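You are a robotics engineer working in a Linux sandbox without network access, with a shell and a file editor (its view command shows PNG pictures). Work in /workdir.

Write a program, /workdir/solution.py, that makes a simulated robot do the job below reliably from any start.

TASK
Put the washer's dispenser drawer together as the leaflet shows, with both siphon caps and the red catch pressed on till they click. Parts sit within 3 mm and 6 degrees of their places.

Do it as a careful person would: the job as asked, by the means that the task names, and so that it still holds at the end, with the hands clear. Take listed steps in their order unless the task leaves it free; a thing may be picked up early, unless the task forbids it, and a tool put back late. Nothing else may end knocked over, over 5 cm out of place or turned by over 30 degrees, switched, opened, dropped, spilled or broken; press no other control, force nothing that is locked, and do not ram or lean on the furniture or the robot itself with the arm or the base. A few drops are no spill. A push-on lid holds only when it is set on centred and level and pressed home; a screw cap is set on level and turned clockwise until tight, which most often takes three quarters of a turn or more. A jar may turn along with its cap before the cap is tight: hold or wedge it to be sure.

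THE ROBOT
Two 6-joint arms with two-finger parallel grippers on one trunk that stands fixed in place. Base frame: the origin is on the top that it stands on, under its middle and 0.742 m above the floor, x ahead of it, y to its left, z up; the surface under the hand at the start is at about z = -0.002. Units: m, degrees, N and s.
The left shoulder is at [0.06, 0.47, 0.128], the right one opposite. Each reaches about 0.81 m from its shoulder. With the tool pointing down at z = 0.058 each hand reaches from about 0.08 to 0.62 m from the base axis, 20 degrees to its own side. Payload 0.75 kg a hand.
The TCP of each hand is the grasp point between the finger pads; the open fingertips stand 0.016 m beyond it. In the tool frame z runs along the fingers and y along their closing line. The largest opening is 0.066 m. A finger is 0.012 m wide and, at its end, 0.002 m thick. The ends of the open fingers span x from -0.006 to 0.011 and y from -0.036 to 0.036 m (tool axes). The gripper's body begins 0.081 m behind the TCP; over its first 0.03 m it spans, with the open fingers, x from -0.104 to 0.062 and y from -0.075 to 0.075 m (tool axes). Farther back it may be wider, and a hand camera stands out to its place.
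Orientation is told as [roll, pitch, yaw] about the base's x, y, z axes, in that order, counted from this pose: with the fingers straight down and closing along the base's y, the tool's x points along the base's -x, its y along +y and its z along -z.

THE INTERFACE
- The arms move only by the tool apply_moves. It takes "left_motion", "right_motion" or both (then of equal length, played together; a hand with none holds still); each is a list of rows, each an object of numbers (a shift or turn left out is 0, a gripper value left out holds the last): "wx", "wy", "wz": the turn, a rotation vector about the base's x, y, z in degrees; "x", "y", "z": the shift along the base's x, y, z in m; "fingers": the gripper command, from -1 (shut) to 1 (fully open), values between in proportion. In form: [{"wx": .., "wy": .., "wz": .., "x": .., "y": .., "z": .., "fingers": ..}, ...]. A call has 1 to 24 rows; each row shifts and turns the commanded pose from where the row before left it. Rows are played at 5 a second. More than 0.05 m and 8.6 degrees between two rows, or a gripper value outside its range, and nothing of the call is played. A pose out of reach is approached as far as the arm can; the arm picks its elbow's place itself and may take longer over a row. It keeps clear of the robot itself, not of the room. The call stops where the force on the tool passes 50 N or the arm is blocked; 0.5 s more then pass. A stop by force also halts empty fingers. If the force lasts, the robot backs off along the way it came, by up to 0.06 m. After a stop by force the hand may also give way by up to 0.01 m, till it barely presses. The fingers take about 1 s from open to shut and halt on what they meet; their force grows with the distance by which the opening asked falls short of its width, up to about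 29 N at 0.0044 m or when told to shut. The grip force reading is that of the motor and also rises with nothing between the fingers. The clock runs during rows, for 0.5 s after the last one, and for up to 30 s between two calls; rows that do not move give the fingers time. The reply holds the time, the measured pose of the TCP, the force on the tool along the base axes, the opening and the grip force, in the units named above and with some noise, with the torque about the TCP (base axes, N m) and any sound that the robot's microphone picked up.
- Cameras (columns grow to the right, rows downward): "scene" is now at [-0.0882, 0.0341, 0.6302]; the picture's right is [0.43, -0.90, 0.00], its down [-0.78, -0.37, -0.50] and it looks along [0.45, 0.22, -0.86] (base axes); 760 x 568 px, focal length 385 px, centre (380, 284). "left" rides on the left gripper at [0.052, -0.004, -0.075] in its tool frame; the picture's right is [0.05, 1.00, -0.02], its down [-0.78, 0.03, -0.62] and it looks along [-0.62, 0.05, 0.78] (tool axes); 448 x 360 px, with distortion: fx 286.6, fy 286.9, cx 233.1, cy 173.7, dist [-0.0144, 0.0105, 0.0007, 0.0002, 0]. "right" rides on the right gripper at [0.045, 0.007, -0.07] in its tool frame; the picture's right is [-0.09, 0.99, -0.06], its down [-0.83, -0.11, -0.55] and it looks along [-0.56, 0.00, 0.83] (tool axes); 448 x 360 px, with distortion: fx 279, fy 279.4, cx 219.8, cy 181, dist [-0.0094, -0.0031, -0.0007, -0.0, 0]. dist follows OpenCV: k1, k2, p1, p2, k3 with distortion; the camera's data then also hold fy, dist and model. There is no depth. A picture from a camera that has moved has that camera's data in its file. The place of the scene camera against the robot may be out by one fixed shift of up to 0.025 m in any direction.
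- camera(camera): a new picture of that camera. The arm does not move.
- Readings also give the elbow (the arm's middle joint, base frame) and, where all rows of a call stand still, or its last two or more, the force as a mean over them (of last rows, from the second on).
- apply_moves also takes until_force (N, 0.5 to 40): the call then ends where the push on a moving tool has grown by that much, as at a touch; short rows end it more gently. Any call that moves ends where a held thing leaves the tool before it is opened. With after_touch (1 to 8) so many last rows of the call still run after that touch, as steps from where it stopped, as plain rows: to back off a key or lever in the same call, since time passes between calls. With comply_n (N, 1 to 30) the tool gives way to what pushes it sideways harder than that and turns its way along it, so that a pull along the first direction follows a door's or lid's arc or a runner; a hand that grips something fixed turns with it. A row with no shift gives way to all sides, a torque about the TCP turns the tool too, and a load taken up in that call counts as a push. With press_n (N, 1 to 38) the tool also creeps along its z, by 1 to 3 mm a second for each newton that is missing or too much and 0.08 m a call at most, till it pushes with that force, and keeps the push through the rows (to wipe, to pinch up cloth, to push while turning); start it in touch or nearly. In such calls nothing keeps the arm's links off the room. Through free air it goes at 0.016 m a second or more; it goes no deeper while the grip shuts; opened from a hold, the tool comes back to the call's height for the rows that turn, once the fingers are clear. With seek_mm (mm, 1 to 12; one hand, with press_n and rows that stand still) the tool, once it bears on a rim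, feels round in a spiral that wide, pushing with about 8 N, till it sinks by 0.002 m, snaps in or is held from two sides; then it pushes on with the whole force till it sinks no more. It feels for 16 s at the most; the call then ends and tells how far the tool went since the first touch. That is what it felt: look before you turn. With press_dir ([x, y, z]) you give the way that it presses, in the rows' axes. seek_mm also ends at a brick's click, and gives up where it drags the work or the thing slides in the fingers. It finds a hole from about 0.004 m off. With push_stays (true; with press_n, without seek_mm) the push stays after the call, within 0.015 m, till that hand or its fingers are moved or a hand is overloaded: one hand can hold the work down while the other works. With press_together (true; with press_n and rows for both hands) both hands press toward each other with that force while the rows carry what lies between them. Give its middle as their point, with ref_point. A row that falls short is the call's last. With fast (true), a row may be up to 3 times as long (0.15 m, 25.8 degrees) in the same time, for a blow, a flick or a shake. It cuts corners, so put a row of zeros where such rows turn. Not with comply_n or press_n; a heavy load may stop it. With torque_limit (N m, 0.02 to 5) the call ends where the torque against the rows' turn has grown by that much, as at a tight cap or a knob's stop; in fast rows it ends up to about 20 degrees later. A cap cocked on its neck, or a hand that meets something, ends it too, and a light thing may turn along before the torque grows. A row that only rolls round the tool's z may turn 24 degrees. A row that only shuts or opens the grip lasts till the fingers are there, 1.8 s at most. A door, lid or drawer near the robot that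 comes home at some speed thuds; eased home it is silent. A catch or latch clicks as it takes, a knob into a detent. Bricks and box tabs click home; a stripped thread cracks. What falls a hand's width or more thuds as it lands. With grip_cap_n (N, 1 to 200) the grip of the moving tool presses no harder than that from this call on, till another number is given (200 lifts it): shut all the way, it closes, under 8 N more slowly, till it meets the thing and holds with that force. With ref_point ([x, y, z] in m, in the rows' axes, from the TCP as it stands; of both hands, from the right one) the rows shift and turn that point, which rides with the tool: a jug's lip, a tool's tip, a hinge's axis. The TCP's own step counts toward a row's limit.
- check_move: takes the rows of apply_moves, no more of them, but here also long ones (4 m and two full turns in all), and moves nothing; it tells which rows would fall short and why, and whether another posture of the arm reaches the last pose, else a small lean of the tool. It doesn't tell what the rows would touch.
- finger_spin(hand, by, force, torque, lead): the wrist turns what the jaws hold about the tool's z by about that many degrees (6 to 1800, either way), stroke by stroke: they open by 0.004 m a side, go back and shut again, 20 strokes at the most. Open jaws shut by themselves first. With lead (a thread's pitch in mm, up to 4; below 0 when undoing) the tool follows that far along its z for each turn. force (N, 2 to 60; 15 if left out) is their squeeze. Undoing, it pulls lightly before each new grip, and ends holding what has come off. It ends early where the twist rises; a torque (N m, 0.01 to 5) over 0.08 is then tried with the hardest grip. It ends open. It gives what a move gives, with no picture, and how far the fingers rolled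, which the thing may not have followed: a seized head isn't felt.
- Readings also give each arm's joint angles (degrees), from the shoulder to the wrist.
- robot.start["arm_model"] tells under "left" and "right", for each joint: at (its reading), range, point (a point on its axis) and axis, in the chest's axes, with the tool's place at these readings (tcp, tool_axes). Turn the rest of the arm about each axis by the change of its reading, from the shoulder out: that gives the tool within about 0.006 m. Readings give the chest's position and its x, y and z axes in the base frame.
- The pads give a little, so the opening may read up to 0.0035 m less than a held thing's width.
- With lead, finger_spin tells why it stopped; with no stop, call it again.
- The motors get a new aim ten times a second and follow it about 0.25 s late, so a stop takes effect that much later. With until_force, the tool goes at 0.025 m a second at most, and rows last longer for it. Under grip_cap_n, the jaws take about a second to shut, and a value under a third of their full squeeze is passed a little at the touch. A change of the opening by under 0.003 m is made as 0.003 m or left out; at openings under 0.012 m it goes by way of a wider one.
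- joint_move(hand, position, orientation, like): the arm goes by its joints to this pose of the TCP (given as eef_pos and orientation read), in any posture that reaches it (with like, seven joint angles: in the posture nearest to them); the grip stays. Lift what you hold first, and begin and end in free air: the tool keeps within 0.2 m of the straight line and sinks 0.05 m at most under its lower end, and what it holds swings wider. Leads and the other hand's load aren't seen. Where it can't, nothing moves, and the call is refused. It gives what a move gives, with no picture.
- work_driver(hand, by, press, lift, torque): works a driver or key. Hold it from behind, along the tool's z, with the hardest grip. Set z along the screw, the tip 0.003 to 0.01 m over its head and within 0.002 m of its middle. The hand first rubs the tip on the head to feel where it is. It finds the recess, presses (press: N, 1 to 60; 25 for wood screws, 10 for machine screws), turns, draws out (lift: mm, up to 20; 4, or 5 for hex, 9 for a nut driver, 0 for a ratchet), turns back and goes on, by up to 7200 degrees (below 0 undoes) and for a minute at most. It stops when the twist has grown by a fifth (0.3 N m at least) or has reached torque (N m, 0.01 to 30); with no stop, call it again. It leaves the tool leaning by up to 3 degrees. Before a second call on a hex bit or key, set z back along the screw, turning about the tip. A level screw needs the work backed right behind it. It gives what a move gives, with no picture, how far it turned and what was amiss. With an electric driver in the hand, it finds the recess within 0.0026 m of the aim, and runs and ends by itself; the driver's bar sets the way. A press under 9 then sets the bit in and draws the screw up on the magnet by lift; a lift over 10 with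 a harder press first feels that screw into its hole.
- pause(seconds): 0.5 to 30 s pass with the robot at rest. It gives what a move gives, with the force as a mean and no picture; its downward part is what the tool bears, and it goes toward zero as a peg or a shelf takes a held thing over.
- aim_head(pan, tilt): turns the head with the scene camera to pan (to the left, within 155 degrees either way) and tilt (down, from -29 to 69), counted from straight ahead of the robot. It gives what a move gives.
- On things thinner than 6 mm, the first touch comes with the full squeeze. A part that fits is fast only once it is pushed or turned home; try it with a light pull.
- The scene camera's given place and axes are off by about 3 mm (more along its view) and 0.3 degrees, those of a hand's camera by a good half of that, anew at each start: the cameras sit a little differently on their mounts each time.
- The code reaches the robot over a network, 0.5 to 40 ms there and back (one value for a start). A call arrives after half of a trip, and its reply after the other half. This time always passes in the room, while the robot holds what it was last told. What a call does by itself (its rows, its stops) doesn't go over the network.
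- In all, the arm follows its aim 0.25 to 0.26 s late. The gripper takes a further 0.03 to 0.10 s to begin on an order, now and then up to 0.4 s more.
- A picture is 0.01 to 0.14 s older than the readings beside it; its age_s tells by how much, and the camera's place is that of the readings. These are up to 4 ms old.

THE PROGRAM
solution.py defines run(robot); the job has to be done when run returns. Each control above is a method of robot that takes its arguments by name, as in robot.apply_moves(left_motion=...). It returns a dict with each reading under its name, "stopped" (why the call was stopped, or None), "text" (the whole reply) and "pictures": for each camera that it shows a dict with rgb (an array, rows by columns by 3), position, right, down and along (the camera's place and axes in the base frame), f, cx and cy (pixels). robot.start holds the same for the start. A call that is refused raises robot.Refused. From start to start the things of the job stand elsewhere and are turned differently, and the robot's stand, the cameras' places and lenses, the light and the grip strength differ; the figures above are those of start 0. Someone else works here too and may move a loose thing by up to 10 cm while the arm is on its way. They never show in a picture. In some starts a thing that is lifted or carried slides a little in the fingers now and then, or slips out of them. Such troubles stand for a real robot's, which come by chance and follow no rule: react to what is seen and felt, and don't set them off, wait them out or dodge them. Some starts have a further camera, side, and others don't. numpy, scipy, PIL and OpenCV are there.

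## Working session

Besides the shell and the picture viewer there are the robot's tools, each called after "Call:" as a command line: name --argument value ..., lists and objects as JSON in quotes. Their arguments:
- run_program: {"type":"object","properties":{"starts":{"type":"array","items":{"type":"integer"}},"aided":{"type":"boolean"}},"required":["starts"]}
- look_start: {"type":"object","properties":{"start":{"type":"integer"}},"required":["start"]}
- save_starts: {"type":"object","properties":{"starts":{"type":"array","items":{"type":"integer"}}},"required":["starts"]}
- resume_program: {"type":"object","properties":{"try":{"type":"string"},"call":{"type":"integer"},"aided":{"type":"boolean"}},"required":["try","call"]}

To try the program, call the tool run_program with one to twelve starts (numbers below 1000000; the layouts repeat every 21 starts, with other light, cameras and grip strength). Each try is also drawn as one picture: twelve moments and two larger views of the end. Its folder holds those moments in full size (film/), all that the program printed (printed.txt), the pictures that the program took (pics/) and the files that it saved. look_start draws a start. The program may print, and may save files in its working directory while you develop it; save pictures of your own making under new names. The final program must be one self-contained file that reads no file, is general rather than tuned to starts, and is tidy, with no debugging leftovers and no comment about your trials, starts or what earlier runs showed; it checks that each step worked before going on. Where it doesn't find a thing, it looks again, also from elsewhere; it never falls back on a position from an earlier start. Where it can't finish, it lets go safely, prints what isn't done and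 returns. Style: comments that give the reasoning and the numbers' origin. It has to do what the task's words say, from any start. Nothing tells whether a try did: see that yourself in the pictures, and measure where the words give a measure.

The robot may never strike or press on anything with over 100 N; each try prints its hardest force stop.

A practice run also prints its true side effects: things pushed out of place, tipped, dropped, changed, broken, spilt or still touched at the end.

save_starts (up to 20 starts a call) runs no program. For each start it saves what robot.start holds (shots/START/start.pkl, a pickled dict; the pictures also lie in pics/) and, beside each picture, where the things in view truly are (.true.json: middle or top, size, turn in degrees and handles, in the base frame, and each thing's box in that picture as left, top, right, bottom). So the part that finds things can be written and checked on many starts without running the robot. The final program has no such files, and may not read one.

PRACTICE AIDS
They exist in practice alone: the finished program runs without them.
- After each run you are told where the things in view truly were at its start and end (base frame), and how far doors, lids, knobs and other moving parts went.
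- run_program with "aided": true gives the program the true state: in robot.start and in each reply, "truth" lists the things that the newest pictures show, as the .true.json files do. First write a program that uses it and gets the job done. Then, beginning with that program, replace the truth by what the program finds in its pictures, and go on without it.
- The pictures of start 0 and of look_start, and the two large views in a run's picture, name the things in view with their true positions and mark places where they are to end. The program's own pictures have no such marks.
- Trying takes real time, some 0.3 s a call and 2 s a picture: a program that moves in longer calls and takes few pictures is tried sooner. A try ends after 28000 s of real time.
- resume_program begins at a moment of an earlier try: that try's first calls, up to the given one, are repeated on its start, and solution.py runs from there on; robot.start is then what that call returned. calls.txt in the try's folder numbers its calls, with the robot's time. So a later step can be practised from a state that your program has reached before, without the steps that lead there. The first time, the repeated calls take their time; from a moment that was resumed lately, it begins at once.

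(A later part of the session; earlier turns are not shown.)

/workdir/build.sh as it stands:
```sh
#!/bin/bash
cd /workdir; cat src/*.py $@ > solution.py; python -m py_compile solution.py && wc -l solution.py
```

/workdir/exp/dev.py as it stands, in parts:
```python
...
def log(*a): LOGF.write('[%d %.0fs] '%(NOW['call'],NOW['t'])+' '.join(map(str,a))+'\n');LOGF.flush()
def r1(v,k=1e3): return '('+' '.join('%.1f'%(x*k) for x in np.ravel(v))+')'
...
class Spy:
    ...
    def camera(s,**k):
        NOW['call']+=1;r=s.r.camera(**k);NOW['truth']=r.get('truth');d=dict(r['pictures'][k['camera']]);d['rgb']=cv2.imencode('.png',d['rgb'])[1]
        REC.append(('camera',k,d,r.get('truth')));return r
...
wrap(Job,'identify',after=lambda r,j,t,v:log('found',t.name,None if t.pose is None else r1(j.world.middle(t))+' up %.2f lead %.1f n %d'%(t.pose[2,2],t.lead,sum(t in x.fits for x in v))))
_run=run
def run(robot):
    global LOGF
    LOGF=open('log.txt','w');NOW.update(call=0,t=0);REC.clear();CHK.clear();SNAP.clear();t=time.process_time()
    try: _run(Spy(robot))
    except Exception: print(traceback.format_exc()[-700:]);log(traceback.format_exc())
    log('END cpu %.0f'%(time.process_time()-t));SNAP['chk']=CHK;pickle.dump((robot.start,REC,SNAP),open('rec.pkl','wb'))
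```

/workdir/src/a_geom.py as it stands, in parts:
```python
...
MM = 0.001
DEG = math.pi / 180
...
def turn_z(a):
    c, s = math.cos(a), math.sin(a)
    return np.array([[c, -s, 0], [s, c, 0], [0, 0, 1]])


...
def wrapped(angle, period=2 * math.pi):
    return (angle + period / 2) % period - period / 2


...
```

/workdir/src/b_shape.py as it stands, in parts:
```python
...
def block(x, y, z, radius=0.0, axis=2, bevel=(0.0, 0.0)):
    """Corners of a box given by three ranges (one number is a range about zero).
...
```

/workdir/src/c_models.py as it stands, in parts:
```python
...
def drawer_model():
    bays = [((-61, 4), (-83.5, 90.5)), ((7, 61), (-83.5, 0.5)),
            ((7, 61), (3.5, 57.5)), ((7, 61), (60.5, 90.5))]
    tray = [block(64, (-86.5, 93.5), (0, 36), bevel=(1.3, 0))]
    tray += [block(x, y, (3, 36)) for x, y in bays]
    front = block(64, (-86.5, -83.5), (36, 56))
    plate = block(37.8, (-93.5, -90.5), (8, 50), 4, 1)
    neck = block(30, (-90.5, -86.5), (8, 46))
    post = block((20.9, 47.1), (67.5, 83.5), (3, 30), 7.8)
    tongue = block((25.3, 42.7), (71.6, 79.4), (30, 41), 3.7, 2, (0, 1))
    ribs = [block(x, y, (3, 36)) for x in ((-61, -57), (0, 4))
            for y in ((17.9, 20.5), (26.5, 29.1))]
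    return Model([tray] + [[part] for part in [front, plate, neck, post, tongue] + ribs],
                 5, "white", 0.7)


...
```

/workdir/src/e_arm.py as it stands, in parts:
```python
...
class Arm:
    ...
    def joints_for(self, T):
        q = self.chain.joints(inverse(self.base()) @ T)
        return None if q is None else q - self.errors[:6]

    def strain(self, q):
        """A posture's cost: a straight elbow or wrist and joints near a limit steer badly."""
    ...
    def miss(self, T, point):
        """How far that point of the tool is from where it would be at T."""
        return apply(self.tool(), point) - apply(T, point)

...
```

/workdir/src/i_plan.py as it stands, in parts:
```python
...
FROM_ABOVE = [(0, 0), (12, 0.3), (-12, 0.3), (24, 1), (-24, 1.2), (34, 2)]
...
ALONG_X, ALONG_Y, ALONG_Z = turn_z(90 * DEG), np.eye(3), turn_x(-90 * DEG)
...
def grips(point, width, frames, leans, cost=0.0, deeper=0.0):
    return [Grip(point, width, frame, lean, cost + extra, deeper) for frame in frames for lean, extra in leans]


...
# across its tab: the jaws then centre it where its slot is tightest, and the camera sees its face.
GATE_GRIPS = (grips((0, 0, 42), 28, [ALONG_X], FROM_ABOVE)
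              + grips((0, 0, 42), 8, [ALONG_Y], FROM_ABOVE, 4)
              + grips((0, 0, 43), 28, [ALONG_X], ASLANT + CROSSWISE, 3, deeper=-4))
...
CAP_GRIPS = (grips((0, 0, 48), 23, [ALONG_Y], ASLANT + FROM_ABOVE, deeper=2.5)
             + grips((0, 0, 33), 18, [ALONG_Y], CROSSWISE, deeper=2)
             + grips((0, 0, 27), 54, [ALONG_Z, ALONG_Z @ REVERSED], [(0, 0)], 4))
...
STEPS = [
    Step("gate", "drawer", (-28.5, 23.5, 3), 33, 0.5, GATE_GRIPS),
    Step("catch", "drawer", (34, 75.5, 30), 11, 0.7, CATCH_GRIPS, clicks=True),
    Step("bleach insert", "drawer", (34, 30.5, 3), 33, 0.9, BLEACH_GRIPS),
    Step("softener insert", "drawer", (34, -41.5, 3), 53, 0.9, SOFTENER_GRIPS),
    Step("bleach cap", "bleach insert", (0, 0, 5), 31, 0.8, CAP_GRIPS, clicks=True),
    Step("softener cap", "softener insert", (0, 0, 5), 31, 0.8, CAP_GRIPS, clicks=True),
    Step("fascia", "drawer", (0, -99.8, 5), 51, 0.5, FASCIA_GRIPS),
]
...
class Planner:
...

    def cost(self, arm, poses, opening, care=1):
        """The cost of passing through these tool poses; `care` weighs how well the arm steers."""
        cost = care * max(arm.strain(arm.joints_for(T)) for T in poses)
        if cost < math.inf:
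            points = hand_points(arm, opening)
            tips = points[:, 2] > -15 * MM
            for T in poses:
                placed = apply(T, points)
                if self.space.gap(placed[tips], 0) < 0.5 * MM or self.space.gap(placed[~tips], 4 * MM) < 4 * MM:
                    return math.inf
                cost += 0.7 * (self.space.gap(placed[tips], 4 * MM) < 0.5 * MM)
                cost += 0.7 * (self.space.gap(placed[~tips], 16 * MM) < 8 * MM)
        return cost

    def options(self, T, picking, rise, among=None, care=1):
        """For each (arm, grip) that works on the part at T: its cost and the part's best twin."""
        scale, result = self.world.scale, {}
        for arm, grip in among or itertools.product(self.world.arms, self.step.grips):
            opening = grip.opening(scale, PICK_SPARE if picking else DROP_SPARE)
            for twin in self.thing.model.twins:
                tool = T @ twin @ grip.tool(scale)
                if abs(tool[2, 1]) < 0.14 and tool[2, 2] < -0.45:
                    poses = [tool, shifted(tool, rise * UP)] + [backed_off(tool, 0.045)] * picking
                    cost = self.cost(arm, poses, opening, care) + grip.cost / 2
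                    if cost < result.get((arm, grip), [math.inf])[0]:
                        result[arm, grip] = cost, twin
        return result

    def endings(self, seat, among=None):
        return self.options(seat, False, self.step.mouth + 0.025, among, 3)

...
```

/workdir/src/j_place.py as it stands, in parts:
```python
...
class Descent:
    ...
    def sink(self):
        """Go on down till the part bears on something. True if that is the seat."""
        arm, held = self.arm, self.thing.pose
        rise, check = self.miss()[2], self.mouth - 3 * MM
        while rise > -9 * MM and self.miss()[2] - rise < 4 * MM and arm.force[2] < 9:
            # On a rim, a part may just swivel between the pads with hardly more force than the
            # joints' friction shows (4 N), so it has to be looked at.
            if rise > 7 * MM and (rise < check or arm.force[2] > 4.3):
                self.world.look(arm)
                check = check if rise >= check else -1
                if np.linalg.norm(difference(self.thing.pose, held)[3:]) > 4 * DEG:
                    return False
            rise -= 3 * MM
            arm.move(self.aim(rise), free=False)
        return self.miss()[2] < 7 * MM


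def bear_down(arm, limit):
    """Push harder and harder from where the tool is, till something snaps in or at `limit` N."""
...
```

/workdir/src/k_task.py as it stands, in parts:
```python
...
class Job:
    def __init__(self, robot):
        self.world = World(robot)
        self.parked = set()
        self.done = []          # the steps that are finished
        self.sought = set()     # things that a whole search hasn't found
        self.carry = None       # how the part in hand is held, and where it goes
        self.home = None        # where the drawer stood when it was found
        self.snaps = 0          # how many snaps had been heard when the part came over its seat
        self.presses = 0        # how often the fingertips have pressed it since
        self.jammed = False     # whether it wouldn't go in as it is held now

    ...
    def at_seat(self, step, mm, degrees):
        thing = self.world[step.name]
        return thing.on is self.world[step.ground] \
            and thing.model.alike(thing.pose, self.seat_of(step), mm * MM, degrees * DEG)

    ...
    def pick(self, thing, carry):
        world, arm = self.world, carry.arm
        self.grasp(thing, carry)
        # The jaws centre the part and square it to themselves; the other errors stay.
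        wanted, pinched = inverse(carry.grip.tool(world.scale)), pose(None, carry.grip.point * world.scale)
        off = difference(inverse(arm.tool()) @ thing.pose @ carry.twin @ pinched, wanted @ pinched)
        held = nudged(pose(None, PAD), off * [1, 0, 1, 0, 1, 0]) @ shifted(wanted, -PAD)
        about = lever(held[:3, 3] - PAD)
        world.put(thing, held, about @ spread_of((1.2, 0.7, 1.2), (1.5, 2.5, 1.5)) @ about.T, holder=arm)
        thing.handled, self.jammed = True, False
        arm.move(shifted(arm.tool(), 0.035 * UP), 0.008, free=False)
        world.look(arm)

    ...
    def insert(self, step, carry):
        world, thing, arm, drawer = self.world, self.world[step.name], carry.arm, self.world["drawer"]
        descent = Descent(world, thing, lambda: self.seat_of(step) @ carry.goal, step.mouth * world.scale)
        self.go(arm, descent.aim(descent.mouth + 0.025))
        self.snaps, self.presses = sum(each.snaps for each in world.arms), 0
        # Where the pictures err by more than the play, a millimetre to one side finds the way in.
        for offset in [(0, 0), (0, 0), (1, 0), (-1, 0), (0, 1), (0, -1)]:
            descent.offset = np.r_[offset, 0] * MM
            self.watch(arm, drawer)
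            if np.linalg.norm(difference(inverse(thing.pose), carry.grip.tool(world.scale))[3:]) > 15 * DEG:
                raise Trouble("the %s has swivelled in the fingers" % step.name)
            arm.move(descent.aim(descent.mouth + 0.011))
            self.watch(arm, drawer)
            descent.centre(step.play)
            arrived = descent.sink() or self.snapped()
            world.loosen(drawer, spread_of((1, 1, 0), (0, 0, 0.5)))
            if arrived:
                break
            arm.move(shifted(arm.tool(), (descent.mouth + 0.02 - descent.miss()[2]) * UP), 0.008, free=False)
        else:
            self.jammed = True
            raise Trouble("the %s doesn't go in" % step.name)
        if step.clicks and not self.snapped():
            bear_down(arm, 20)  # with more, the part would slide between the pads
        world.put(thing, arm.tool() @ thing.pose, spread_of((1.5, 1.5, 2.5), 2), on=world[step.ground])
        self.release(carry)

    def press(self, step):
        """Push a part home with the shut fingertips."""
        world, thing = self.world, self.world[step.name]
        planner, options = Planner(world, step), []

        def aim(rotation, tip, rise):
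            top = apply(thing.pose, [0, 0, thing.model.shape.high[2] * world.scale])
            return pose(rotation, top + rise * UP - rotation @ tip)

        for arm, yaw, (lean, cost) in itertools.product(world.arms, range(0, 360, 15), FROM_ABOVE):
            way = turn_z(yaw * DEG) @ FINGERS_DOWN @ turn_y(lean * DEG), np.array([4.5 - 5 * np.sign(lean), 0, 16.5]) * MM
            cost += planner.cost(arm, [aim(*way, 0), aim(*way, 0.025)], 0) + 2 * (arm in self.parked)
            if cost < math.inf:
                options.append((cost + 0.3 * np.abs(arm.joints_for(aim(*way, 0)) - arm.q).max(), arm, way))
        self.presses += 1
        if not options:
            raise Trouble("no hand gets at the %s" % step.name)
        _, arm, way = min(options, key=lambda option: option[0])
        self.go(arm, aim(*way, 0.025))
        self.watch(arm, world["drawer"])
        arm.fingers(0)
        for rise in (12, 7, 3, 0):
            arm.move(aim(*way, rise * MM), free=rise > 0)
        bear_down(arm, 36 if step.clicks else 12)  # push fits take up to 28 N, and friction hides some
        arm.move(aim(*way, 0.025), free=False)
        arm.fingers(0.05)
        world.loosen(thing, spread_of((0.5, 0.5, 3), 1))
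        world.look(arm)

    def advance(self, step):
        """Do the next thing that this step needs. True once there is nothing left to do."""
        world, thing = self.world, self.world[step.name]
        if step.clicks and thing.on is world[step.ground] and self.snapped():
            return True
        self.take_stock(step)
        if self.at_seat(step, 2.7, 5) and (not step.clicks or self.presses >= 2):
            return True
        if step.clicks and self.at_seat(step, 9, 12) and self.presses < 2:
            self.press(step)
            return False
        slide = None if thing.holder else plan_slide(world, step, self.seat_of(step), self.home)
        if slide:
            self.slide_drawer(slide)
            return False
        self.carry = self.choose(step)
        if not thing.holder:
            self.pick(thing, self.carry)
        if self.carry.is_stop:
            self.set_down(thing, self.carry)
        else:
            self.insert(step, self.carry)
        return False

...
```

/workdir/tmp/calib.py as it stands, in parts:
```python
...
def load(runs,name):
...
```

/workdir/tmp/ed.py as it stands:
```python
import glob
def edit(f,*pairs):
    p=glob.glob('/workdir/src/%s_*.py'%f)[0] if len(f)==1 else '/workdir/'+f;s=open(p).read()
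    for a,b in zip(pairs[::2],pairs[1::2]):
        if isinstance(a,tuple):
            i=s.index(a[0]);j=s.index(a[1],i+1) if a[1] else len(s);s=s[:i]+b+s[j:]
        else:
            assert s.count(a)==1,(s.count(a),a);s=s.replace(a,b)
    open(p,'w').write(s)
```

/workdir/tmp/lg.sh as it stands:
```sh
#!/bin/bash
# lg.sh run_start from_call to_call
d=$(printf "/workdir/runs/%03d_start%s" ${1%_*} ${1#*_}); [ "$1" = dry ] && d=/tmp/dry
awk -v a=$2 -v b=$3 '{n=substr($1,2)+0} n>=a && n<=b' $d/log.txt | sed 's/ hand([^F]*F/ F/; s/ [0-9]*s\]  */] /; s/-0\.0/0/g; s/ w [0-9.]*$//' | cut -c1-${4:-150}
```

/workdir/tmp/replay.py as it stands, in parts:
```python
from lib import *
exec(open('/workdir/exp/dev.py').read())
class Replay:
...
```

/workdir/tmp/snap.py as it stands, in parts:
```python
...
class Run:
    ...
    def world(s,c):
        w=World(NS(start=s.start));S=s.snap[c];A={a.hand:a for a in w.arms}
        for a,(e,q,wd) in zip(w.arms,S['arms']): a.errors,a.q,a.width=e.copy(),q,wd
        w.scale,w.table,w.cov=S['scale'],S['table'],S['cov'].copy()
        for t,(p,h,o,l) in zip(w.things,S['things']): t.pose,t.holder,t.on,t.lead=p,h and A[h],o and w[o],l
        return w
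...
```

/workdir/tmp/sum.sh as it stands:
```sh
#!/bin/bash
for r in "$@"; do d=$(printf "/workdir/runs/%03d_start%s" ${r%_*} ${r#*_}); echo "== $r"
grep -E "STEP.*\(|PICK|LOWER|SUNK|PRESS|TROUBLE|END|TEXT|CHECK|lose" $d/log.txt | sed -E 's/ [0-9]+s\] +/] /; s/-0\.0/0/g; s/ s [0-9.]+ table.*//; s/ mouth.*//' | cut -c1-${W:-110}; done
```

View /workdir/tmp/a.png

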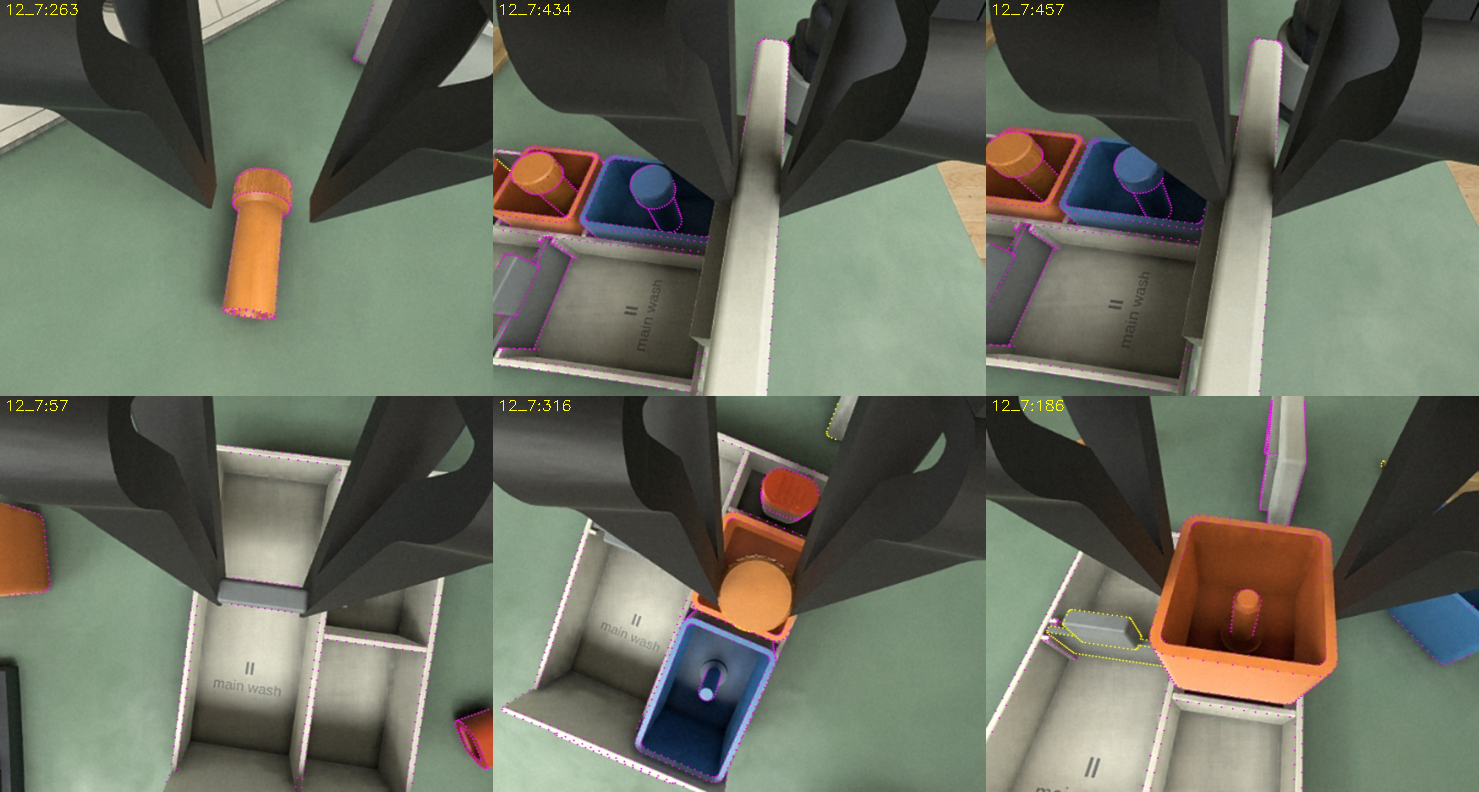

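```bash
cd /workdir && export OMP_NUM_THREADS=1 OPENBLAS_NUM_THREADS=1 && python - <<'E'
import sys;sys.path.insert(0,'tmp')
from ed import edit
edit('c','block(x, y, (3, 36)) for x, y in bays','block(x, y, (4, 36)) for x, y in bays','(3, 30), 7.8','(4, 30), 7.8','ribs = [block(x, y, (3, 36))','ribs = [block(x, y, (4, 36))')
edit('i','23.5, 3), 33','23.5, 4), 32','75.5, 30), 11','75.5, 30.5), 11','30.5, 3), 33','30.5, 4), 32','-41.5, 3), 53','-41.5, 4), 52',
'"bleach insert", (0, 0, 5), 31','"bleach insert", (0, 0, 8), 28','"softener insert", (0, 0, 5), 31','"softener insert", (0, 0, 8), 28','-99.8, 5), 51','-99.8, 3), 53',
'(0, 0, 33), 18','(0, 0, 29), 18',
'''    def cost(self, arm, poses, opening, care=1):
        """The cost of passing through these tool poses; `care` weighs how well the arm steers."""
        cost = care * max(arm.strain(arm.joints_for(T)) for T in poses)
        if cost < math.inf:
''','''    def cost(self, arm, poses, opening, play=math.inf):
        """The cost of passing through these tool poses, if they have to be met within `play`."""
        cost = max(arm.strain(arm.joints_for(T)) for T in poses)
        if cost < math.inf:
            # With the elbow bent by less than 70 degrees, the arm begins to move in jerks.
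            cost += 0.2 * MM / play * max(70 - arm.joints_for(poses[1])[2] / DEG, 0)
''','among=None, care=1):','among=None, play=math.inf):','opening, care)','opening, play)','among, 3)','among, self.step.play)',
'''GATE_GRIPS = (grips((0, 0, 42), 28, [ALONG_X], FROM_ABOVE)
''','''GATE_GRIPS = (grips((0, 0, 42), 28, [ALONG_X], FROM_ABOVE + [(-34, 1.6)])
''')
edit('j','rise > -9 * MM and self.miss()[2] - rise < 4 * MM','rise > -12 * MM and self.miss()[2] - rise < 7 * MM')
edit('k','''        self.snaps, self.presses = sum(each.snaps for each in world.arms), 0
''','','''        thing.handled, self.jammed = True, False
''','''        thing.handled, self.jammed = True, False
        self.snaps, self.presses = sum(each.snaps for each in world.arms), 0
''','when the part came over its seat','when the part was picked up',
'[(0, 0), (0, 0), (1, 0), (-1, 0), (0, 1), (0, -1)]','[(0, 0)] * 3 + [(0, 0.8), (0, -0.8), (1, 0), (-1, 0), (0, 1.6), (0, -1.6)]',
'bear_down(arm, 20)','bear_down(arm, 15)','bear_down(arm, 36 if step.clicks else 12)','bear_down(arm, 40)','self.at_seat(step, 2.7, 5)','self.at_seat(step, 3, 6)')
edit('exp/dev.py',"NOW['truth']=r.get('truth');","NOW['truth']=r.get('truth');TRUE.update({t['name']:t for t in r.get('truth') or []});","CHK=[]","CHK=[];TRUE={}","CHK.clear();","CHK.clear();TRUE.clear();",
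"_run=run\n",'''def verdict(robot):
    for c in('left','right','scene'): TRUE.update({t['name']:t for t in robot.camera(camera=c).get('truth') or []})
    if 'dispenser drawer' not in TRUE: return
    D=TRUE['dispenser drawer'];s=sum(D['size'])/.371;o=[];C=lambda t:np.array(t.get('centre',t.get('middle')))
    for n,p,f in(('liquid gate',(-28.5,23.5,2),180),('release catch',(34,75.5,14),180),('bleach insert',(34,30.5,-1),90),('softener insert',(34,-41.5,-1),180),('bleach siphon cap',(34,30.5,11.5),1),('softener siphon cap',(34,-41.5,11.5),1),('fascia panel',(0,-100.2,9.7),360)):
        t=TRUE.get(n)
        if not t: o.append(n+' ?');continue
        e=(C(t)-C(D))@turn_z(D['yaw']*DEG)/MM-np.array(p)*s;a=wrapped(t['yaw']-D['yaw'],f);log('END',n,r1(e,1),'%.0f'%a,t.get('tilt'))
        if np.linalg.norm(e)>2.6 or abs(a)>4 or (t.get('tilt') or 0)>4: o.append(n+r1(e,1)+'%.0f tilt %s'%(a,t.get('tilt')))
    print('VERDICT',o or 'ok')
_run=run
''',"    log('END cpu","    print('snaps',sum('snap' in e[2]['text'] for e in REC if e[0]=='move'),'thuds',sum('thud' in e[2]['text'] for e in REC if e[0]=='move'))\n    if 'truth' in robot.start: verdict(robot)\n    log('END cpu")
E
python - <<'E'
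import pickle
s,R,S=pickle.load(open('/workdir/runs/012_start0/rec.pkl','rb'))
t=[e for e in R if e[0]=='camera'][-1][3]
for x in t[:4]: print(x)
E
sed -i 's/TROUBLE|END|/TROUBLE|END cpu|/' tmp/sum.sh; ./build.sh exp/dev.py;  (python tmp/plans.py "range(0,21,2)" > /tmp/p0 & python tmp/plans.py "range(1,21,2)" > /tmp/p1; wait); cat /tmp/p0 /tmp/p1 | sort -n | cut -d'|' -f1,2,7
```

```text
{'name': 'dispenser drawer', 'centre': [0.152, 0.228, 0.026], 'size': [0.129, 0.189, 0.056], 'yaw': 25.0, 'tilt': 0, 'foot_top_z': [-0.002, 0.055]}
{'name': 'softener insert', 'centre': [0.202, 0.204, 0.025], 'size': [0.053, 0.083, 0.046], 'yaw': 25.0, 'tilt': 0, 'foot_top_z': [0.002, 0.049]}
{'name': 'bleach insert', 'centre': [0.17, 0.27, 0.025], 'size': [0.053, 0.053, 0.046], 'yaw': -155.0, 'tilt': 0, 'foot_top_z': [0.002, 0.049]}
{'name': 'liquid gate', 'centre': [0.117, 0.237, 0.028], 'size': [0.065, 0.008, 0.052], 'yaw': 25.0, 'tilt': 0, 'foot_top_z': [0.002, 0.055]}
2106 solution.py
0 8s L0(59>135)|R-90(99>99)_L35(103>126)|R0(99>80)^L0(80>109)
1 3s L12(51>106)|R-90(65>82)_L45(72>141)|R0(140>78)^L24(90>84)
2 1s L0(129>109)|L35(128>134)|L0(67>134)
3 3s L0(70>125)|R45(53>65)_L45(88>90)|R0(125>95)^L0(68>120)
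4 1s L12(66>79)|L35(116>94)|L24(49>85)
5 2s L12(118>80)|R45(90>69)|R0(133>82)^L0(81>94)
6 1s L0(70>85)|R40(110>69)|R0(108>79)^L0(82>110)
7 4s L-34(50>135)|L-110(116>122)_L35(90>120)|L0(67>125)
8 3s L-24(50>111)|R40(111>74)^L0(84>99)|NONE
9 4s L12(57>133)|L-90(104>118)_L40(143>131)|L-12(66>96)
10 1s L-34(61>77)|L-90(86>118)_L40(143>107)|R34(132>64)
11 5s L0(61>88)|L-50(120>124)|R0(113>80)^L0(83>117)
12 5s L0(115>95)|L90(136>115)_L35(87>105)|L-12(98>122)
13 10s L0(141>106)|L90(76>116)_L34(134>124)|L24(69>129)
14 2s L-12t(53>82)|R45(101>65)|R0(132>80)^L0(82>117)
15 1s L45(48>86)|L35(138>103)|NONE
16 6s L0(62>94)|R35(94>114)|R0(123>99)^L0(62>123)
17 7s L0(114>104)|R75(112>104)_L40(90>127)|R0(142>77)^L0(80>90)
18 1s L-12(54>97)|L45(58>97)|L0(82>75)
19 4s R0(62>98)|L90(101>103)_L35(102>82)|R24(59>67)^L0(106>87)
20 4s L24(59>95)|L90(122>113)_L40(108>110)|R0(105>94)^L0(66>91)
```

Call:
run_program --starts '[1,2,3,8,13,15,17,19]' --aided true

```text
start 1: the program ran to its end; ended at 335 s after 308 calls; force stops 0; side effects: none; picture: runs/013_start1/film.png
truly, at the start (base frame, m): dispenser drawer middle [0.267, 0.098, 0.021], turned 64.0 degrees; softener insert middle [0.438, 0.11, 0.017], turned -50.0 degrees; bleach insert middle [0.372, 0.321, 0.017], turned 44.0 degrees; liquid gate middle [0.22, -0.083, 0.025], turned 77.0 degrees; fascia panel middle [0.212, -0.337, 0.027], turned 89.0 degrees; softener siphon cap middle [0.235, 0.269, 0.005], turned 105.0 degrees; bleach siphon cap middle [0.42, 0.218, 0.005], turned 77.0 degrees; release catch middle [0.357, -0.051, 0.004], turned 117.0 degrees; slotted block middle [0.22, -0.083, 0.005], turned -103.0 degrees; dispenser drawer leaflet middle [0.625, -0.009, 0.122], turned -83.0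 degrees
truly, at the end (base frame, m): dispenser drawer middle [0.264, 0.096, 0.021], turned 64.0 degrees; softener insert middle [0.438, 0.11, 0.017], turned -50.0 degrees; bleach insert middle [0.372, 0.321, 0.017], turned 44.0 degrees; liquid gate middle [0.248, 0.074, 0.002], turned 64.0 degrees; fascia panel middle [0.212, -0.337, 0.027], turned 89.0 degrees; softener siphon cap middle [0.235, 0.269, 0.005], turned 105.0 degrees; bleach siphon cap middle [0.42, 0.218, 0.005], turned 77.0 degrees; release catch middle [0.357, -0.051, 0.004], turned 117.0 degrees; descaler sachets box middle [0.607, 0.558, 0.079], turned -118.0 degrees
Trying again: the gate has swivelled in the fingers
Trying again: the gate isn't where it was
Trying again: the gate hasn't been found yet
Not fitted (the gate can't be found): gate, catch, bleach insert, softener insert, bleach cap, softener cap, fascia
snaps 0 thuds 0
VERDICT ['liquid gate(-0.4 -17.1 -20.9)0 tilt 86', 'release catch(-122.9 -218.0 -30.0)53 tilt 90', 'bleach insert(218.0 -26.7 -3.1)-20 tilt 0', 'softener insert(57.3 -111.8 -3.1)66 tilt 0', 'bleach siphon cap(146.5 -115.0 -26.7)0 tilt 86', 'softener siphon cap(111.3 140.4 -26.7)0 tilt 86', 'fascia panel(-412.0 -50.2 -3.0)25 tilt 0']

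start 2: the program ran to its end; ended at 905 s after 815 calls; force stops 0; side effects: none; picture: runs/013_start2/film.png
truly, at the start (base frame, m): dispenser drawer middle [0.139, 0.144, 0.021], turned 164.0 degrees; softener insert middle [0.322, -0.007, 0.016], turned -166.0 degrees; bleach insert middle [0.188, 0.323, 0.016], turned 106.0 degrees; liquid gate middle [0.328, 0.369, 0.025], turned 29.0 degrees; fascia panel middle [0.208, -0.021, 0.028], turned -122.0 degrees; softener siphon cap middle [0.309, 0.204, 0.004], turned -117.0 degrees; bleach siphon cap middle [0.3, 0.12, 0.004], turned -23.0 degrees; release catch middle [0.333, 0.428, 0.002], turned 174.0 degrees; slotted block middle [0.329, 0.35, 0.003], turned -154.0 degrees; dispenser drawer leaflet middle [0.56, 0.205, 0.122], turned -85.0 degrees
truly, at the end (base frame, m): dispenser drawer middle [0.146, 0.12, 0.021], turned 162.0 degrees; softener insert middle [0.127, 0.169, 0.02], turned 162.0 degrees; bleach insert middle [0.105, 0.101, 0.02], turned -108.0 degrees; liquid gate middle [0.166, 0.089, 0.023], turned 162.0 degrees; fascia panel middle [0.332, 0.219, 0.006], turned -151.0 degrees; softener siphon cap middle [0.127, 0.169, 0.033], turned 160.0 degrees; bleach siphon cap middle [0.105, 0.101, 0.033], turned 160.0 degrees; release catch middle [0.09, 0.059, 0.035], turned -18.0 degrees; slotted block middle [0.328, 0.352, 0.003], turned -154.0 degrees; descaler sachets box middle [0.504, 0.656, 0.077], turned -113.0 degrees; dispenser drawer leaflet middle [0.56, 0.205, 0.122], turned -85.0 degrees
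Trying again: the fascia doesn't go in
Trying again: the fascia isn't where it was
Trying again: the fascia isn't where it was
Trying again: the fascia isn't where it was
Trying again: the fascia isn't where it was
Trying again: stopped in row 6 (left hand): the held thing left the tool; the commanded pose is now the measured one
Trying again: no grip takes the fascia to its place
Trying again: no grip takes the fascia to its place
Trying again: no grip takes the fascia to its place
Not fitted (10 tries weren't enough): fascia
snaps 3 thuds 1
VERDICT ['fascia panel(-146.3 -51.4 -24.7)47 tilt 90']

start 3: the program ran to its end; ended at 1511 s after 1353 calls; force stops 0; side effects: none; picture: runs/013_start3/film.png
truly, at the start (base frame, m): dispenser drawer middle [0.077, 0.145, 0.017], turned -99.0 degrees; softener insert middle [0.322, 0.264, 0.012], turned -91.0 degrees; bleach insert middle [0.183, 0.345, 0.012], turned 169.0 degrees; liquid gate middle [0.203, -0.02, 0.021], turned 95.0 degrees; fascia panel middle [0.231, -0.209, 0.024], turned -87.0 degrees; softener siphon cap middle [0.009, 0.298, 0.0], turned 166.0 degrees; bleach siphon cap middle [0.302, 0.07, 0.0], turned -38.0 degrees; release catch middle [0.437, -0.056, -0.001], turned 42.0 degrees; dispenser drawer leaflet middle [0.504, 0.297, 0.124], turned -100.0 degrees
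truly, at the end (base frame, m): dispenser drawer middle [0.074, 0.14, 0.017], turned -97.0 degrees; softener insert middle [0.031, 0.113, 0.016], turned 83.0 degrees; bleach insert middle [0.1, 0.103, 0.016], turned 173.0 degrees; liquid gate middle [0.1, 0.164, 0.019], turned -97.0 degrees; fascia panel middle [0.286, 0.176, 0.024], turned -1.0 degrees; softener siphon cap middle [0.031, 0.113, 0.028], turned -7.0 degrees; bleach siphon cap middle [0.1, 0.103, 0.028], turned -52.0 degrees; release catch middle [0.143, 0.098, 0.03], turned -97.0 degrees; dispenser drawer leaflet middle [0.504, 0.297, 0.124], turned -100.0 degrees; descaler sachets box middle [0.562, 0.762, 0.076], turned -60.0 degrees
Trying again: the catch lies otherwise than planned
Trying again: the catch lies otherwise than planned
Trying again: the fascia doesn't go in
Trying again: the fascia doesn't go in
Trying again: the fascia doesn't go in
Trying again: the fascia doesn't go in
Not fitted (10 tries weren't enough): fascia
snaps 3 thuds 0
VERDICT ['fascia panel(-61.6 302.5 -2.3)96 tilt 0']

start 8: the program ran to its end; ended at 742 s after 636 calls; force stops 0; side effects: none; picture: runs/013_start8/film.png
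truly, at the start (base frame, m): dispenser drawer middle [0.447, 0.187, 0.028], turned 47.0 degrees; softener insert middle [0.26, 0.245, 0.023], turned -63.0 degrees; bleach insert middle [0.234, 0.541, 0.023], turned -10.0 degrees; liquid gate middle [0.401, -0.057, 0.032], turned -119.0 degrees; fascia panel middle [0.148, -0.122, 0.034], turned -173.0 degrees; softener siphon cap middle [0.348, 0.511, 0.01], turned -23.0 degrees; bleach siphon cap middle [0.27, 0.118, 0.01], turned 62.0 degrees; release catch middle [0.289, -0.097, 0.008], turned 29.0 degrees; slotted block middle [0.421, -0.055, 0.01], turned -119.0 degrees; dispenser drawer leaflet middle [0.679, 0.217, 0.128], turned -91.0 degrees
truly, at the end (base frame, m): dispenser drawer middle [0.43, 0.215, 0.028], turned 27.0 degrees; softener insert middle [0.48, 0.192, 0.027], turned 27.0 degrees; bleach insert middle [0.447, 0.259, 0.027], turned -63.0 degrees; liquid gate middle [0.394, 0.223, 0.03], turned -153.0 degrees; fascia panel middle [0.477, 0.124, 0.037], turned 27.0 degrees; release catch middle [0.426, 0.299, 0.041], turned -153.0 degrees
snaps 3 thuds 0
VERDICT ok

start 13: the program ran to its end; ended at 1599 s after 1399 calls; force stops 0; side effects: none; picture: runs/013_start13/film.png
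truly, at the start (base frame, m): dispenser drawer middle [0.138, 0.118, 0.022], turned -164.0 degrees; softener insert middle [0.285, -0.009, 0.016], turned 173.0 degrees; bleach insert middle [0.262, 0.411, 0.016], turned -161.0 degrees; liquid gate middle [0.22, 0.314, 0.026], turned -28.0 degrees; fascia panel middle [0.372, -0.027, 0.028], turned 84.0 degrees; softener siphon cap middle [0.27, 0.143, 0.004], turned -70.0 degrees; bleach siphon cap middle [0.198, 0.424, 0.004], turned -88.0 degrees; slotted block middle [0.22, 0.314, 0.003], turned 152.0 degrees; dispenser drawer leaflet middle [0.52, 0.182, 0.118], turned -93.0 degrees
truly, at the end (base frame, m): dispenser drawer middle [0.137, 0.123, 0.022], turned -164.0 degrees; softener insert middle [0.092, 0.154, 0.021], turned 16.0 degrees; bleach insert middle [0.112, 0.082, 0.021], turned 16.0 degrees; liquid gate middle [0.172, 0.107, 0.024], turned 16.0 degrees; fascia panel middle [0.345, 0.254, 0.028], turned 31.0 degrees; softener siphon cap middle [0.092, 0.154, 0.033], turned -166.0 degrees; bleach siphon cap middle [0.112, 0.082, 0.033], turned -58.0 degrees; slotted block middle [0.22, 0.314, 0.003], turned 152.0 degrees; descaler sachets box middle [0.429, 0.726, 0.077], turned -91.0 degrees; dispenser drawer leaflet middle [0.52, 0.182, 0.118], turned -93.0 degrees
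Trying again: the catch isn't where it was
Trying again: stopped in row 7 (left hand): the held thing left the tool; the commanded pose is now the measured one
Trying again: the fascia doesn't go in
Trying again: the fascia doesn't go in
Trying again: the fascia doesn't go in
Trying again: the fascia doesn't go in
Trying again: the fascia doesn't go in
Not fitted (10 tries weren't enough): fascia
snaps 3 thuds 0
VERDICT ['fascia panel(-236.1 34.6 -4.0)-165 tilt 0']

start 15: the program ran to its end; ended at 359 s after 329 calls; force stops 0; side effects: none; picture: runs/013_start15/film.png
truly, at the start (base frame, m): dispenser drawer middle [0.4, 0.106, 0.027], turned 104.0 degrees; softener insert middle [0.186, 0.289, 0.022], turned 86.0 degrees; bleach insert middle [0.083, 0.293, 0.022], turned 123.0 degrees; liquid gate middle [0.352, -0.08, 0.031], turned 89.0 degrees; fascia panel middle [0.168, -0.227, 0.034], turned -38.0 degrees; softener siphon cap middle [0.204, 0.039, 0.009], turned -85.0 degrees; bleach siphon cap middle [0.358, 0.243, 0.009], turned 92.0 degrees; release catch middle [0.43, 0.3, 0.007], turned -139.0 degrees; slotted block middle [0.352, -0.08, 0.008], turned -91.0 degrees; dispenser drawer leaflet middle [0.609, 0.154, 0.123], turned -84.0 degrees
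truly, at the end (base frame, m): dispenser drawer middle [0.4, 0.105, 0.027], turned 104.0 degrees; softener insert middle [0.186, 0.289, 0.022], turned 86.0 degrees; bleach insert middle [0.083, 0.293, 0.022], turned 123.0 degrees; liquid gate middle [0.384, 0.07, 0.029], turned 104.0 degrees; fascia panel middle [0.168, -0.227, 0.034], turned -38.0 degrees; softener siphon cap middle [0.204, 0.039, 0.009], turned -85.0 degrees; bleach siphon cap middle [0.358, 0.243, 0.009], turned 92.0 degrees; release catch middle [0.43, 0.3, 0.007], turned -139.0 degrees; descaler sachets box middle [0.512, 0.674, 0.075], turned -117.0 degrees
Trying again: the gate isn't where it was
Trying again: the gate hasn't been found yet
Not fitted (the gate can't be found): gate, catch, bleach insert, softener insert, bleach cap, softener cap, fascia
snaps 0 thuds 0
VERDICT ['release catch(146.7 -154.6 -34.5)-63 tilt 90', 'bleach insert(223.8 230.5 -4.0)19 tilt 0', 'softener insert(195.0 206.2 -4.0)-18 tilt 0', 'bleach siphon cap(108.8 -24.3 -29.9)0 tilt 86', 'softener siphon cap(-51.9 249.2 -29.9)0 tilt 86', 'fascia panel(-266.0 409.4 -3.1)-142 tilt 0']

start 17: the program ran to its end; ended at 1043 s after 907 calls; force stops 0; side effects: back box was pushed out of place; picture: runs/013_start17/film.png
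truly, at the start (base frame, m): dispenser drawer middle [0.265, 0.147, 0.028], turned 97.0 degrees; softener insert middle [0.339, -0.079, 0.023], turned 140.0 degrees; bleach insert middle [0.282, 0.313, 0.023], turned -133.0 degrees; liquid gate middle [0.04, 0.12, 0.032], turned 17.0 degrees; fascia panel middle [0.126, -0.293, 0.035], turned 120.0 degrees; softener siphon cap middle [0.095, 0.267, 0.009], turned 4.0 degrees; bleach siphon cap middle [0.009, 0.293, 0.009], turned -31.0 degrees; release catch middle [0.065, -0.07, 0.008], turned 139.0 degrees; dispenser drawer leaflet middle [0.507, 0.159, 0.136], turned -91.0 degrees; slotted block middle [0.04, 0.12, 0.009], turned -163.0 degrees; descaler sachets box middle [0.522, 0.572, 0.078], turned -133.0 degrees
truly, at the end (base frame, m): dispenser drawer middle [0.271, 0.143, 0.028], turned 97.0 degrees; softener insert middle [0.311, 0.184, 0.027], turned 97.0 degrees; bleach insert middle [0.235, 0.175, 0.027], turned -173.0 degrees; liquid gate middle [0.25, 0.111, 0.03], turned 97.0 degrees; fascia panel middle [0.377, 0.156, 0.038], turned 97.0 degrees; softener siphon cap middle [0.311, 0.184, 0.04], turned -174.0 degrees; bleach siphon cap middle [0.235, 0.175, 0.04], turned 170.0 degrees; release catch middle [0.186, 0.169, 0.042], turned 95.0 degrees; descaler sachets box middle [0.579, 0.542, 0.078], turned -97.0 degrees; dispenser drawer leaflet middle [0.518, 0.152, 0.136], turned -93.0 degrees
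Trying again: the catch lies otherwise than planned
Trying again: stopped in row 4 (left hand): the force on the tool changed by as much as was asked; the commanded pose now lies on the row's line, as far along as the tool got
Trying again: the catch lies otherwise than planned
Trying again: the fascia isn't where it was
Trying again: the fascia doesn't go in
Trying again: the fascia has swivelled in the fingers
snaps 3 thuds 0
VERDICT ok

start 19: the program ran to its end; ended at 1094 s after 923 calls; force stops 0; side effects: none; picture: runs/013_start19/film.png
truly, at the start (base frame, m): dispenser drawer middle [0.202, -0.062, 0.021], turned 173.0 degrees; softener insert middle [0.198, 0.267, 0.016], turned -45.0 degrees; bleach insert middle [0.139, 0.158, 0.016], turned 139.0 degrees; liquid gate middle [0.369, -0.036, 0.024], turned -98.0 degrees; fascia panel middle [0.485, -0.02, 0.027], turned 70.0 degrees; softener siphon cap middle [0.39, 0.33, 0.004], turned -96.0 degrees; bleach siphon cap middle [0.307, 0.203, 0.004], turned 134.0 degrees; release catch middle [0.206, 0.078, 0.002], turned 174.0 degrees; slotted block middle [0.369, -0.036, 0.003], turned -99.0 degrees; dispenser drawer leaflet middle [0.66, -0.056, 0.13], turned -99.0 degrees
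truly, at the end (base frame, m): dispenser drawer middle [0.203, -0.069, 0.021], turned 173.0 degrees; softener insert middle [0.176, -0.026, 0.02], turned 173.0 degrees; bleach insert middle [0.167, -0.096, 0.02], turned -97.0 degrees; liquid gate middle [0.228, -0.095, 0.023], turned 173.0 degrees; fascia panel middle [0.215, 0.026, 0.03], turned 173.0 degrees; softener siphon cap middle [0.176, -0.026, 0.031], turned 23.0 degrees; bleach siphon cap middle [0.167, -0.096, 0.031], turned 53.0 degrees; release catch middle [0.161, -0.138, 0.033], turned -8.0 degrees
Trying again: the fascia doesn't go in
snaps 3 thuds 0
VERDICT ok
```

```bash
cd /workdir && for s in 2 3 13 17 19 8; do echo "== $s: $(grep -m1 'PICK fascia' runs/013_start$s/log.txt | grep -o ' s [0-9.]*')"; awk '/STEP fascia/{f=1} f' runs/013_start$s/log.txt | grep -E "SUNK|PICK" | sed -E 's/ [0-9]+s\] +/:/; s/SUNK (T|F)[a-z]+ /\1/; s/PICK fascia //; s/ at .*//; s/^\[//' | head -24 | tr '\n' ' '; echo; done; tmp/lg.sh 13_3 560 590 100
```

```text
== 2:  s 0.999
390:left lean 0 422:F(1.4 -3.6 53.6) 445:F(-0.4 -2.8 54.4) 473:F(0.9 -2.5 45.0) 481:F(0.6 -1.7 54.6) 501:F(1.0 -3.6 45.6) 526:F(0.8 -2.9 45.2) 552:F(1.5 -2.4 47.7) 572:F(0.2 -0.6 54.3) 598:F(0.3 -1.0 45.8) 608:T(0.2 0.1 1.6) 612:left lean 0 619:left lean 0 625:left lean 0 631:left lean 0 637:left lean 0 
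== 3:  s 0.961
404:right lean 0 421:T(-0.7 -0.8 3.5) 427:left lean 0 451:F(-0.1 -0.7 44.8) 468:F(-0.9 -1.0 44.6) 481:F(-0.6 -1.0 44.7) 490:F(-0.3 -0.9 53.1) 504:F(-0.1 -1.0 47.5) 521:F(-1.0 -2.1 51.4) 548:F(-0.6 -3.5 43.1) 563:F(-0.7 -2.4 52.3) 587:F(-0.4 -0.9 47.0) 596:T(1.2 -1.6 0.3) 600:left lean 0 629:F(0.1 -0.7 44.2) 657:F(-0.4 -1.5 44.3) 666:F(-0.1 -0.6 51.9) 678:F(0.1 -2.0 53.0) 690:F(-0.4 -1.3 47.6) 717:T(-0.0 -0.2 2.3) 721:left lean 0 755:F(-0.4 -1.5 52.9) 765:F(-0.1 -0.3 53.6) 775:F(-0.0 0.2 53.8) 
== 13:  s 1.030
449:left lean 12 477:F(2.0 0.4 46.0) 488:F(-1.8 -1.3 49.9) 502:F(2.3 -0.6 45.6) 527:F(-1.7 -1.1 47.2) 541:F(2.2 -2.3 49.7) 568:F(-0.3 0.5 47.9) 584:F(4.3 -0.3 43.2) 597:F(1.0 0.1 54.6) 613:F(0.4 -1.1 49.2) 624:T(2.8 -2.8 0.5) 628:left lean 0 661:F(2.0 -1.2 44.5) 672:F(-0.5 -0.8 50.3) 685:F(2.8 -1.2 48.5) 698:F(-0.7 -1.3 44.7) 713:F(1.1 -0.2 48.6) 730:F(1.1 -0.2 47.9) 744:F(1.4 -1.9 45.1) 753:F(-0.1 -0.1 56.1) 770:F(-0.1 -0.7 50.3) 780:T(0.2 -2.5 0.1) 784:left lean 0 820:F(1.6 -1.2 44.0) 
== 17:  s 1.067
492:right lean 0 498:right lean 0 517:T(0.2 2.0 1.7) 523:left lean 0 558:F(2.0 0.1 56.6) 572:F(0.9 -1.1 58.4) 582:F(1.1 -1.1 58.0) 592:F(1.8 -1.0 58.3) 601:F(0.6 -2.1 58.5) 610:F(0.2 -0.8 58.7) 620:F(1.3 -0.8 58.7) 628:F(1.0 -0.5 59.0) 639:F(1.6 -0.9 58.2) 647:T(2.7 -0.3 3.5) 651:left lean 0 690:F(-0.2 4.5 44.3) 714:F(1.5 -4.7 46.1) 734:F(1.3 -5.5 48.0) 770:T(2.3 -3.2 1.2) 
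== 19:  s 0.971
374:right lean 24 397:T(-0.2 4.4 1.4) 404:left lean 0 438:F(-0.3 -0.9 43.7) 459:F(0.3 -0.5 46.3) 484:F(-0.9 -1.1 43.3) 510:F(1.7 -0.6 45.4) 535:F(0.3 -0.6 45.7) 552:F(1.3 -1.4 46.2) 574:F(0.8 -0.8 46.3) 601:F(0.6 -0.8 43.5) 615:F(0.8 -1.3 46.4) 624:T(-0.9 0.0 0.2) 628:left lean 0 670:F(1.2 -1.3 45.0) 681:F(0.4 -0.7 45.4) 708:F(1.9 -0.2 44.3) 734:F(0.5 -0.2 45.9) 749:F(0.1 -0.6 46.5) 769:F(0.5 -1.1 46.5) 785:F(0.0 -0.7 47.1) 816:T(-0.0 -0.4 1.2) 
== 8:  s 1.018
387:PICK drawer left lean 0 407:right lean 0 427:T(0.8 1.5 -0.1) 433:left lean 34 469:F(0.8 -0.9 54.9) 496:F(1.4 -0.9 45.7) 532:T(2.1 -0.5 1.0) 
[560] (-0.3 1.7 53.3)(0 -0.1 0.1) F (0.1 0.2 1.7)
[560] sink
[561] (1.5 1.5 52.8)(-0.1 -0.4 0.2) F (0.9 1.7 7.2)
[562] look l fascia 0.84/252/0 drawer 0.60/137/1 sI 0.68/199/0 bI 0.88/144/0 sC 0.75/94/0 bC 0.77/44
[563] (2.5 1.2 52.3)(-0.1 -0.5 0.2) F (-0.3 2.4 15.5)
[563] SUNK False (-0.7 -2.4 52.3)
[564] (3.4 1.1 70.4)(-0.2 -0.5 0.3) F (-0.2 -0.6 -4.4)
[565] look l fascia 0.89/267/0 sI 0.71/222/0 bI 0.88/186/0 gate 0.54/27/1 sC 0.74/117/0 bC 0.78/70/0
[566] (0.7 -1.5 61.3)(0.1 0.0 -0.1) F (0.0 0.6 1.0)
[567] look l fascia 0.84/252/0 drawer 0.52/121/1 sI 0.68/205/1 bI 0.89/172/1 sC 0.72/101/1 bC 0.79/5
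[568] (0.2 -1.8 60.4)(0.1 0.1 0.0) F (-1.1 -5.6 -0.3)
[569] (-0.5 -2.1 55.8)(-0.1 0.0 -0.1) F (-0.6 0.0 2.0)
[570] (-0.3 -1.1 53.3)(0 0.0 -0.1) F (0.6 -1.2 1.9)
[571] (0.3 -1.2 54.3)(0 0.0 -0.1) F (1.6 3.5 -3.8)
[572] (0.2 -2.4 57.2)(-0.1 0.1 -0.1) F (-0.2 -1.2 -4.2)
[573] (0.5 -1.2 56.3)(0.1 -0.1 0.3) F (-1.6 -3.4 0.7)
[574] (0.6 -1.2 53.3)(0.1 -0.2 0.3) F (-0.1 -0.4 2.3)
[575] (0.2 -1.7 57.3)(0.0 -0.1 0.3) F (-1.1 -0.4 -3.9)
[576] (-0.1 -2.2 53.8)(-0.1 -0.2 0.3) F (-0.9 0.0 4.1)
[577] (0.3 -1.5 57.8)(0.0 -0.1 0.1) F (-0.2 -1.2 -4.4)
[578] (0.7 -1.8 53.3)(-0.1 -0.2 0.1) F (-0.9 0.3 2.1)
[579] (0.5 -1.8 57.5)(0.0 -0.2 0.0) F (-0.1 -1.1 -3.8)
[580] (0.3 -1.7 54.6)(-0.1 0.0 0) F (-0.4 1.6 -0.2)
[581] (0.0 -2.1 53.8)(-0.1 0.1 -0.1) F (-0.6 -2.3 0.7)
[582] (-0.4 -1.4 57.6)(0.0 0.1 -0.2) F (0.5 -0.8 -5.2)
[583] (-0.5 -2.0 52.9)(-0.1 -0.1 0.1) F (0.0 -0.5 2.6)
[583] sink
[584] (-0.3 -1.9 49.3)(0 0 0.1) F (-0.4 -1.1 3.3)
[585] (-0.2 -1.7 47.1)(0 0 0.1) F (0.4 0.1 3.1)
[586] look l fascia 0.80/239/0 drawer 0.61/135/1 sI 0.66/200/1 bI 0.90/103/1 sC 0.73/86/1 
[587] (0.9 -1.8 47.0)(-0.2 -0.3 0.3) F (-0.3 1.6 12.7)
[587] SUNK False (-0.4 -0.9 47.0)
[588] (0.8 -2.1 71.4)(-0.1 -0.3 0.4) F (-0.6 0.0 -4.7)
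[588] TROUBLE the fascia doesn't go in
[588] STEP fascia 
[588] LOWER fascia to (276.0 182.4 -8.3) mouth 0.0
[589] (-306.0 -22.3 89.6)(-0.3 0.1 -97.3) F (-1.2 -1.2 -4.1)
```

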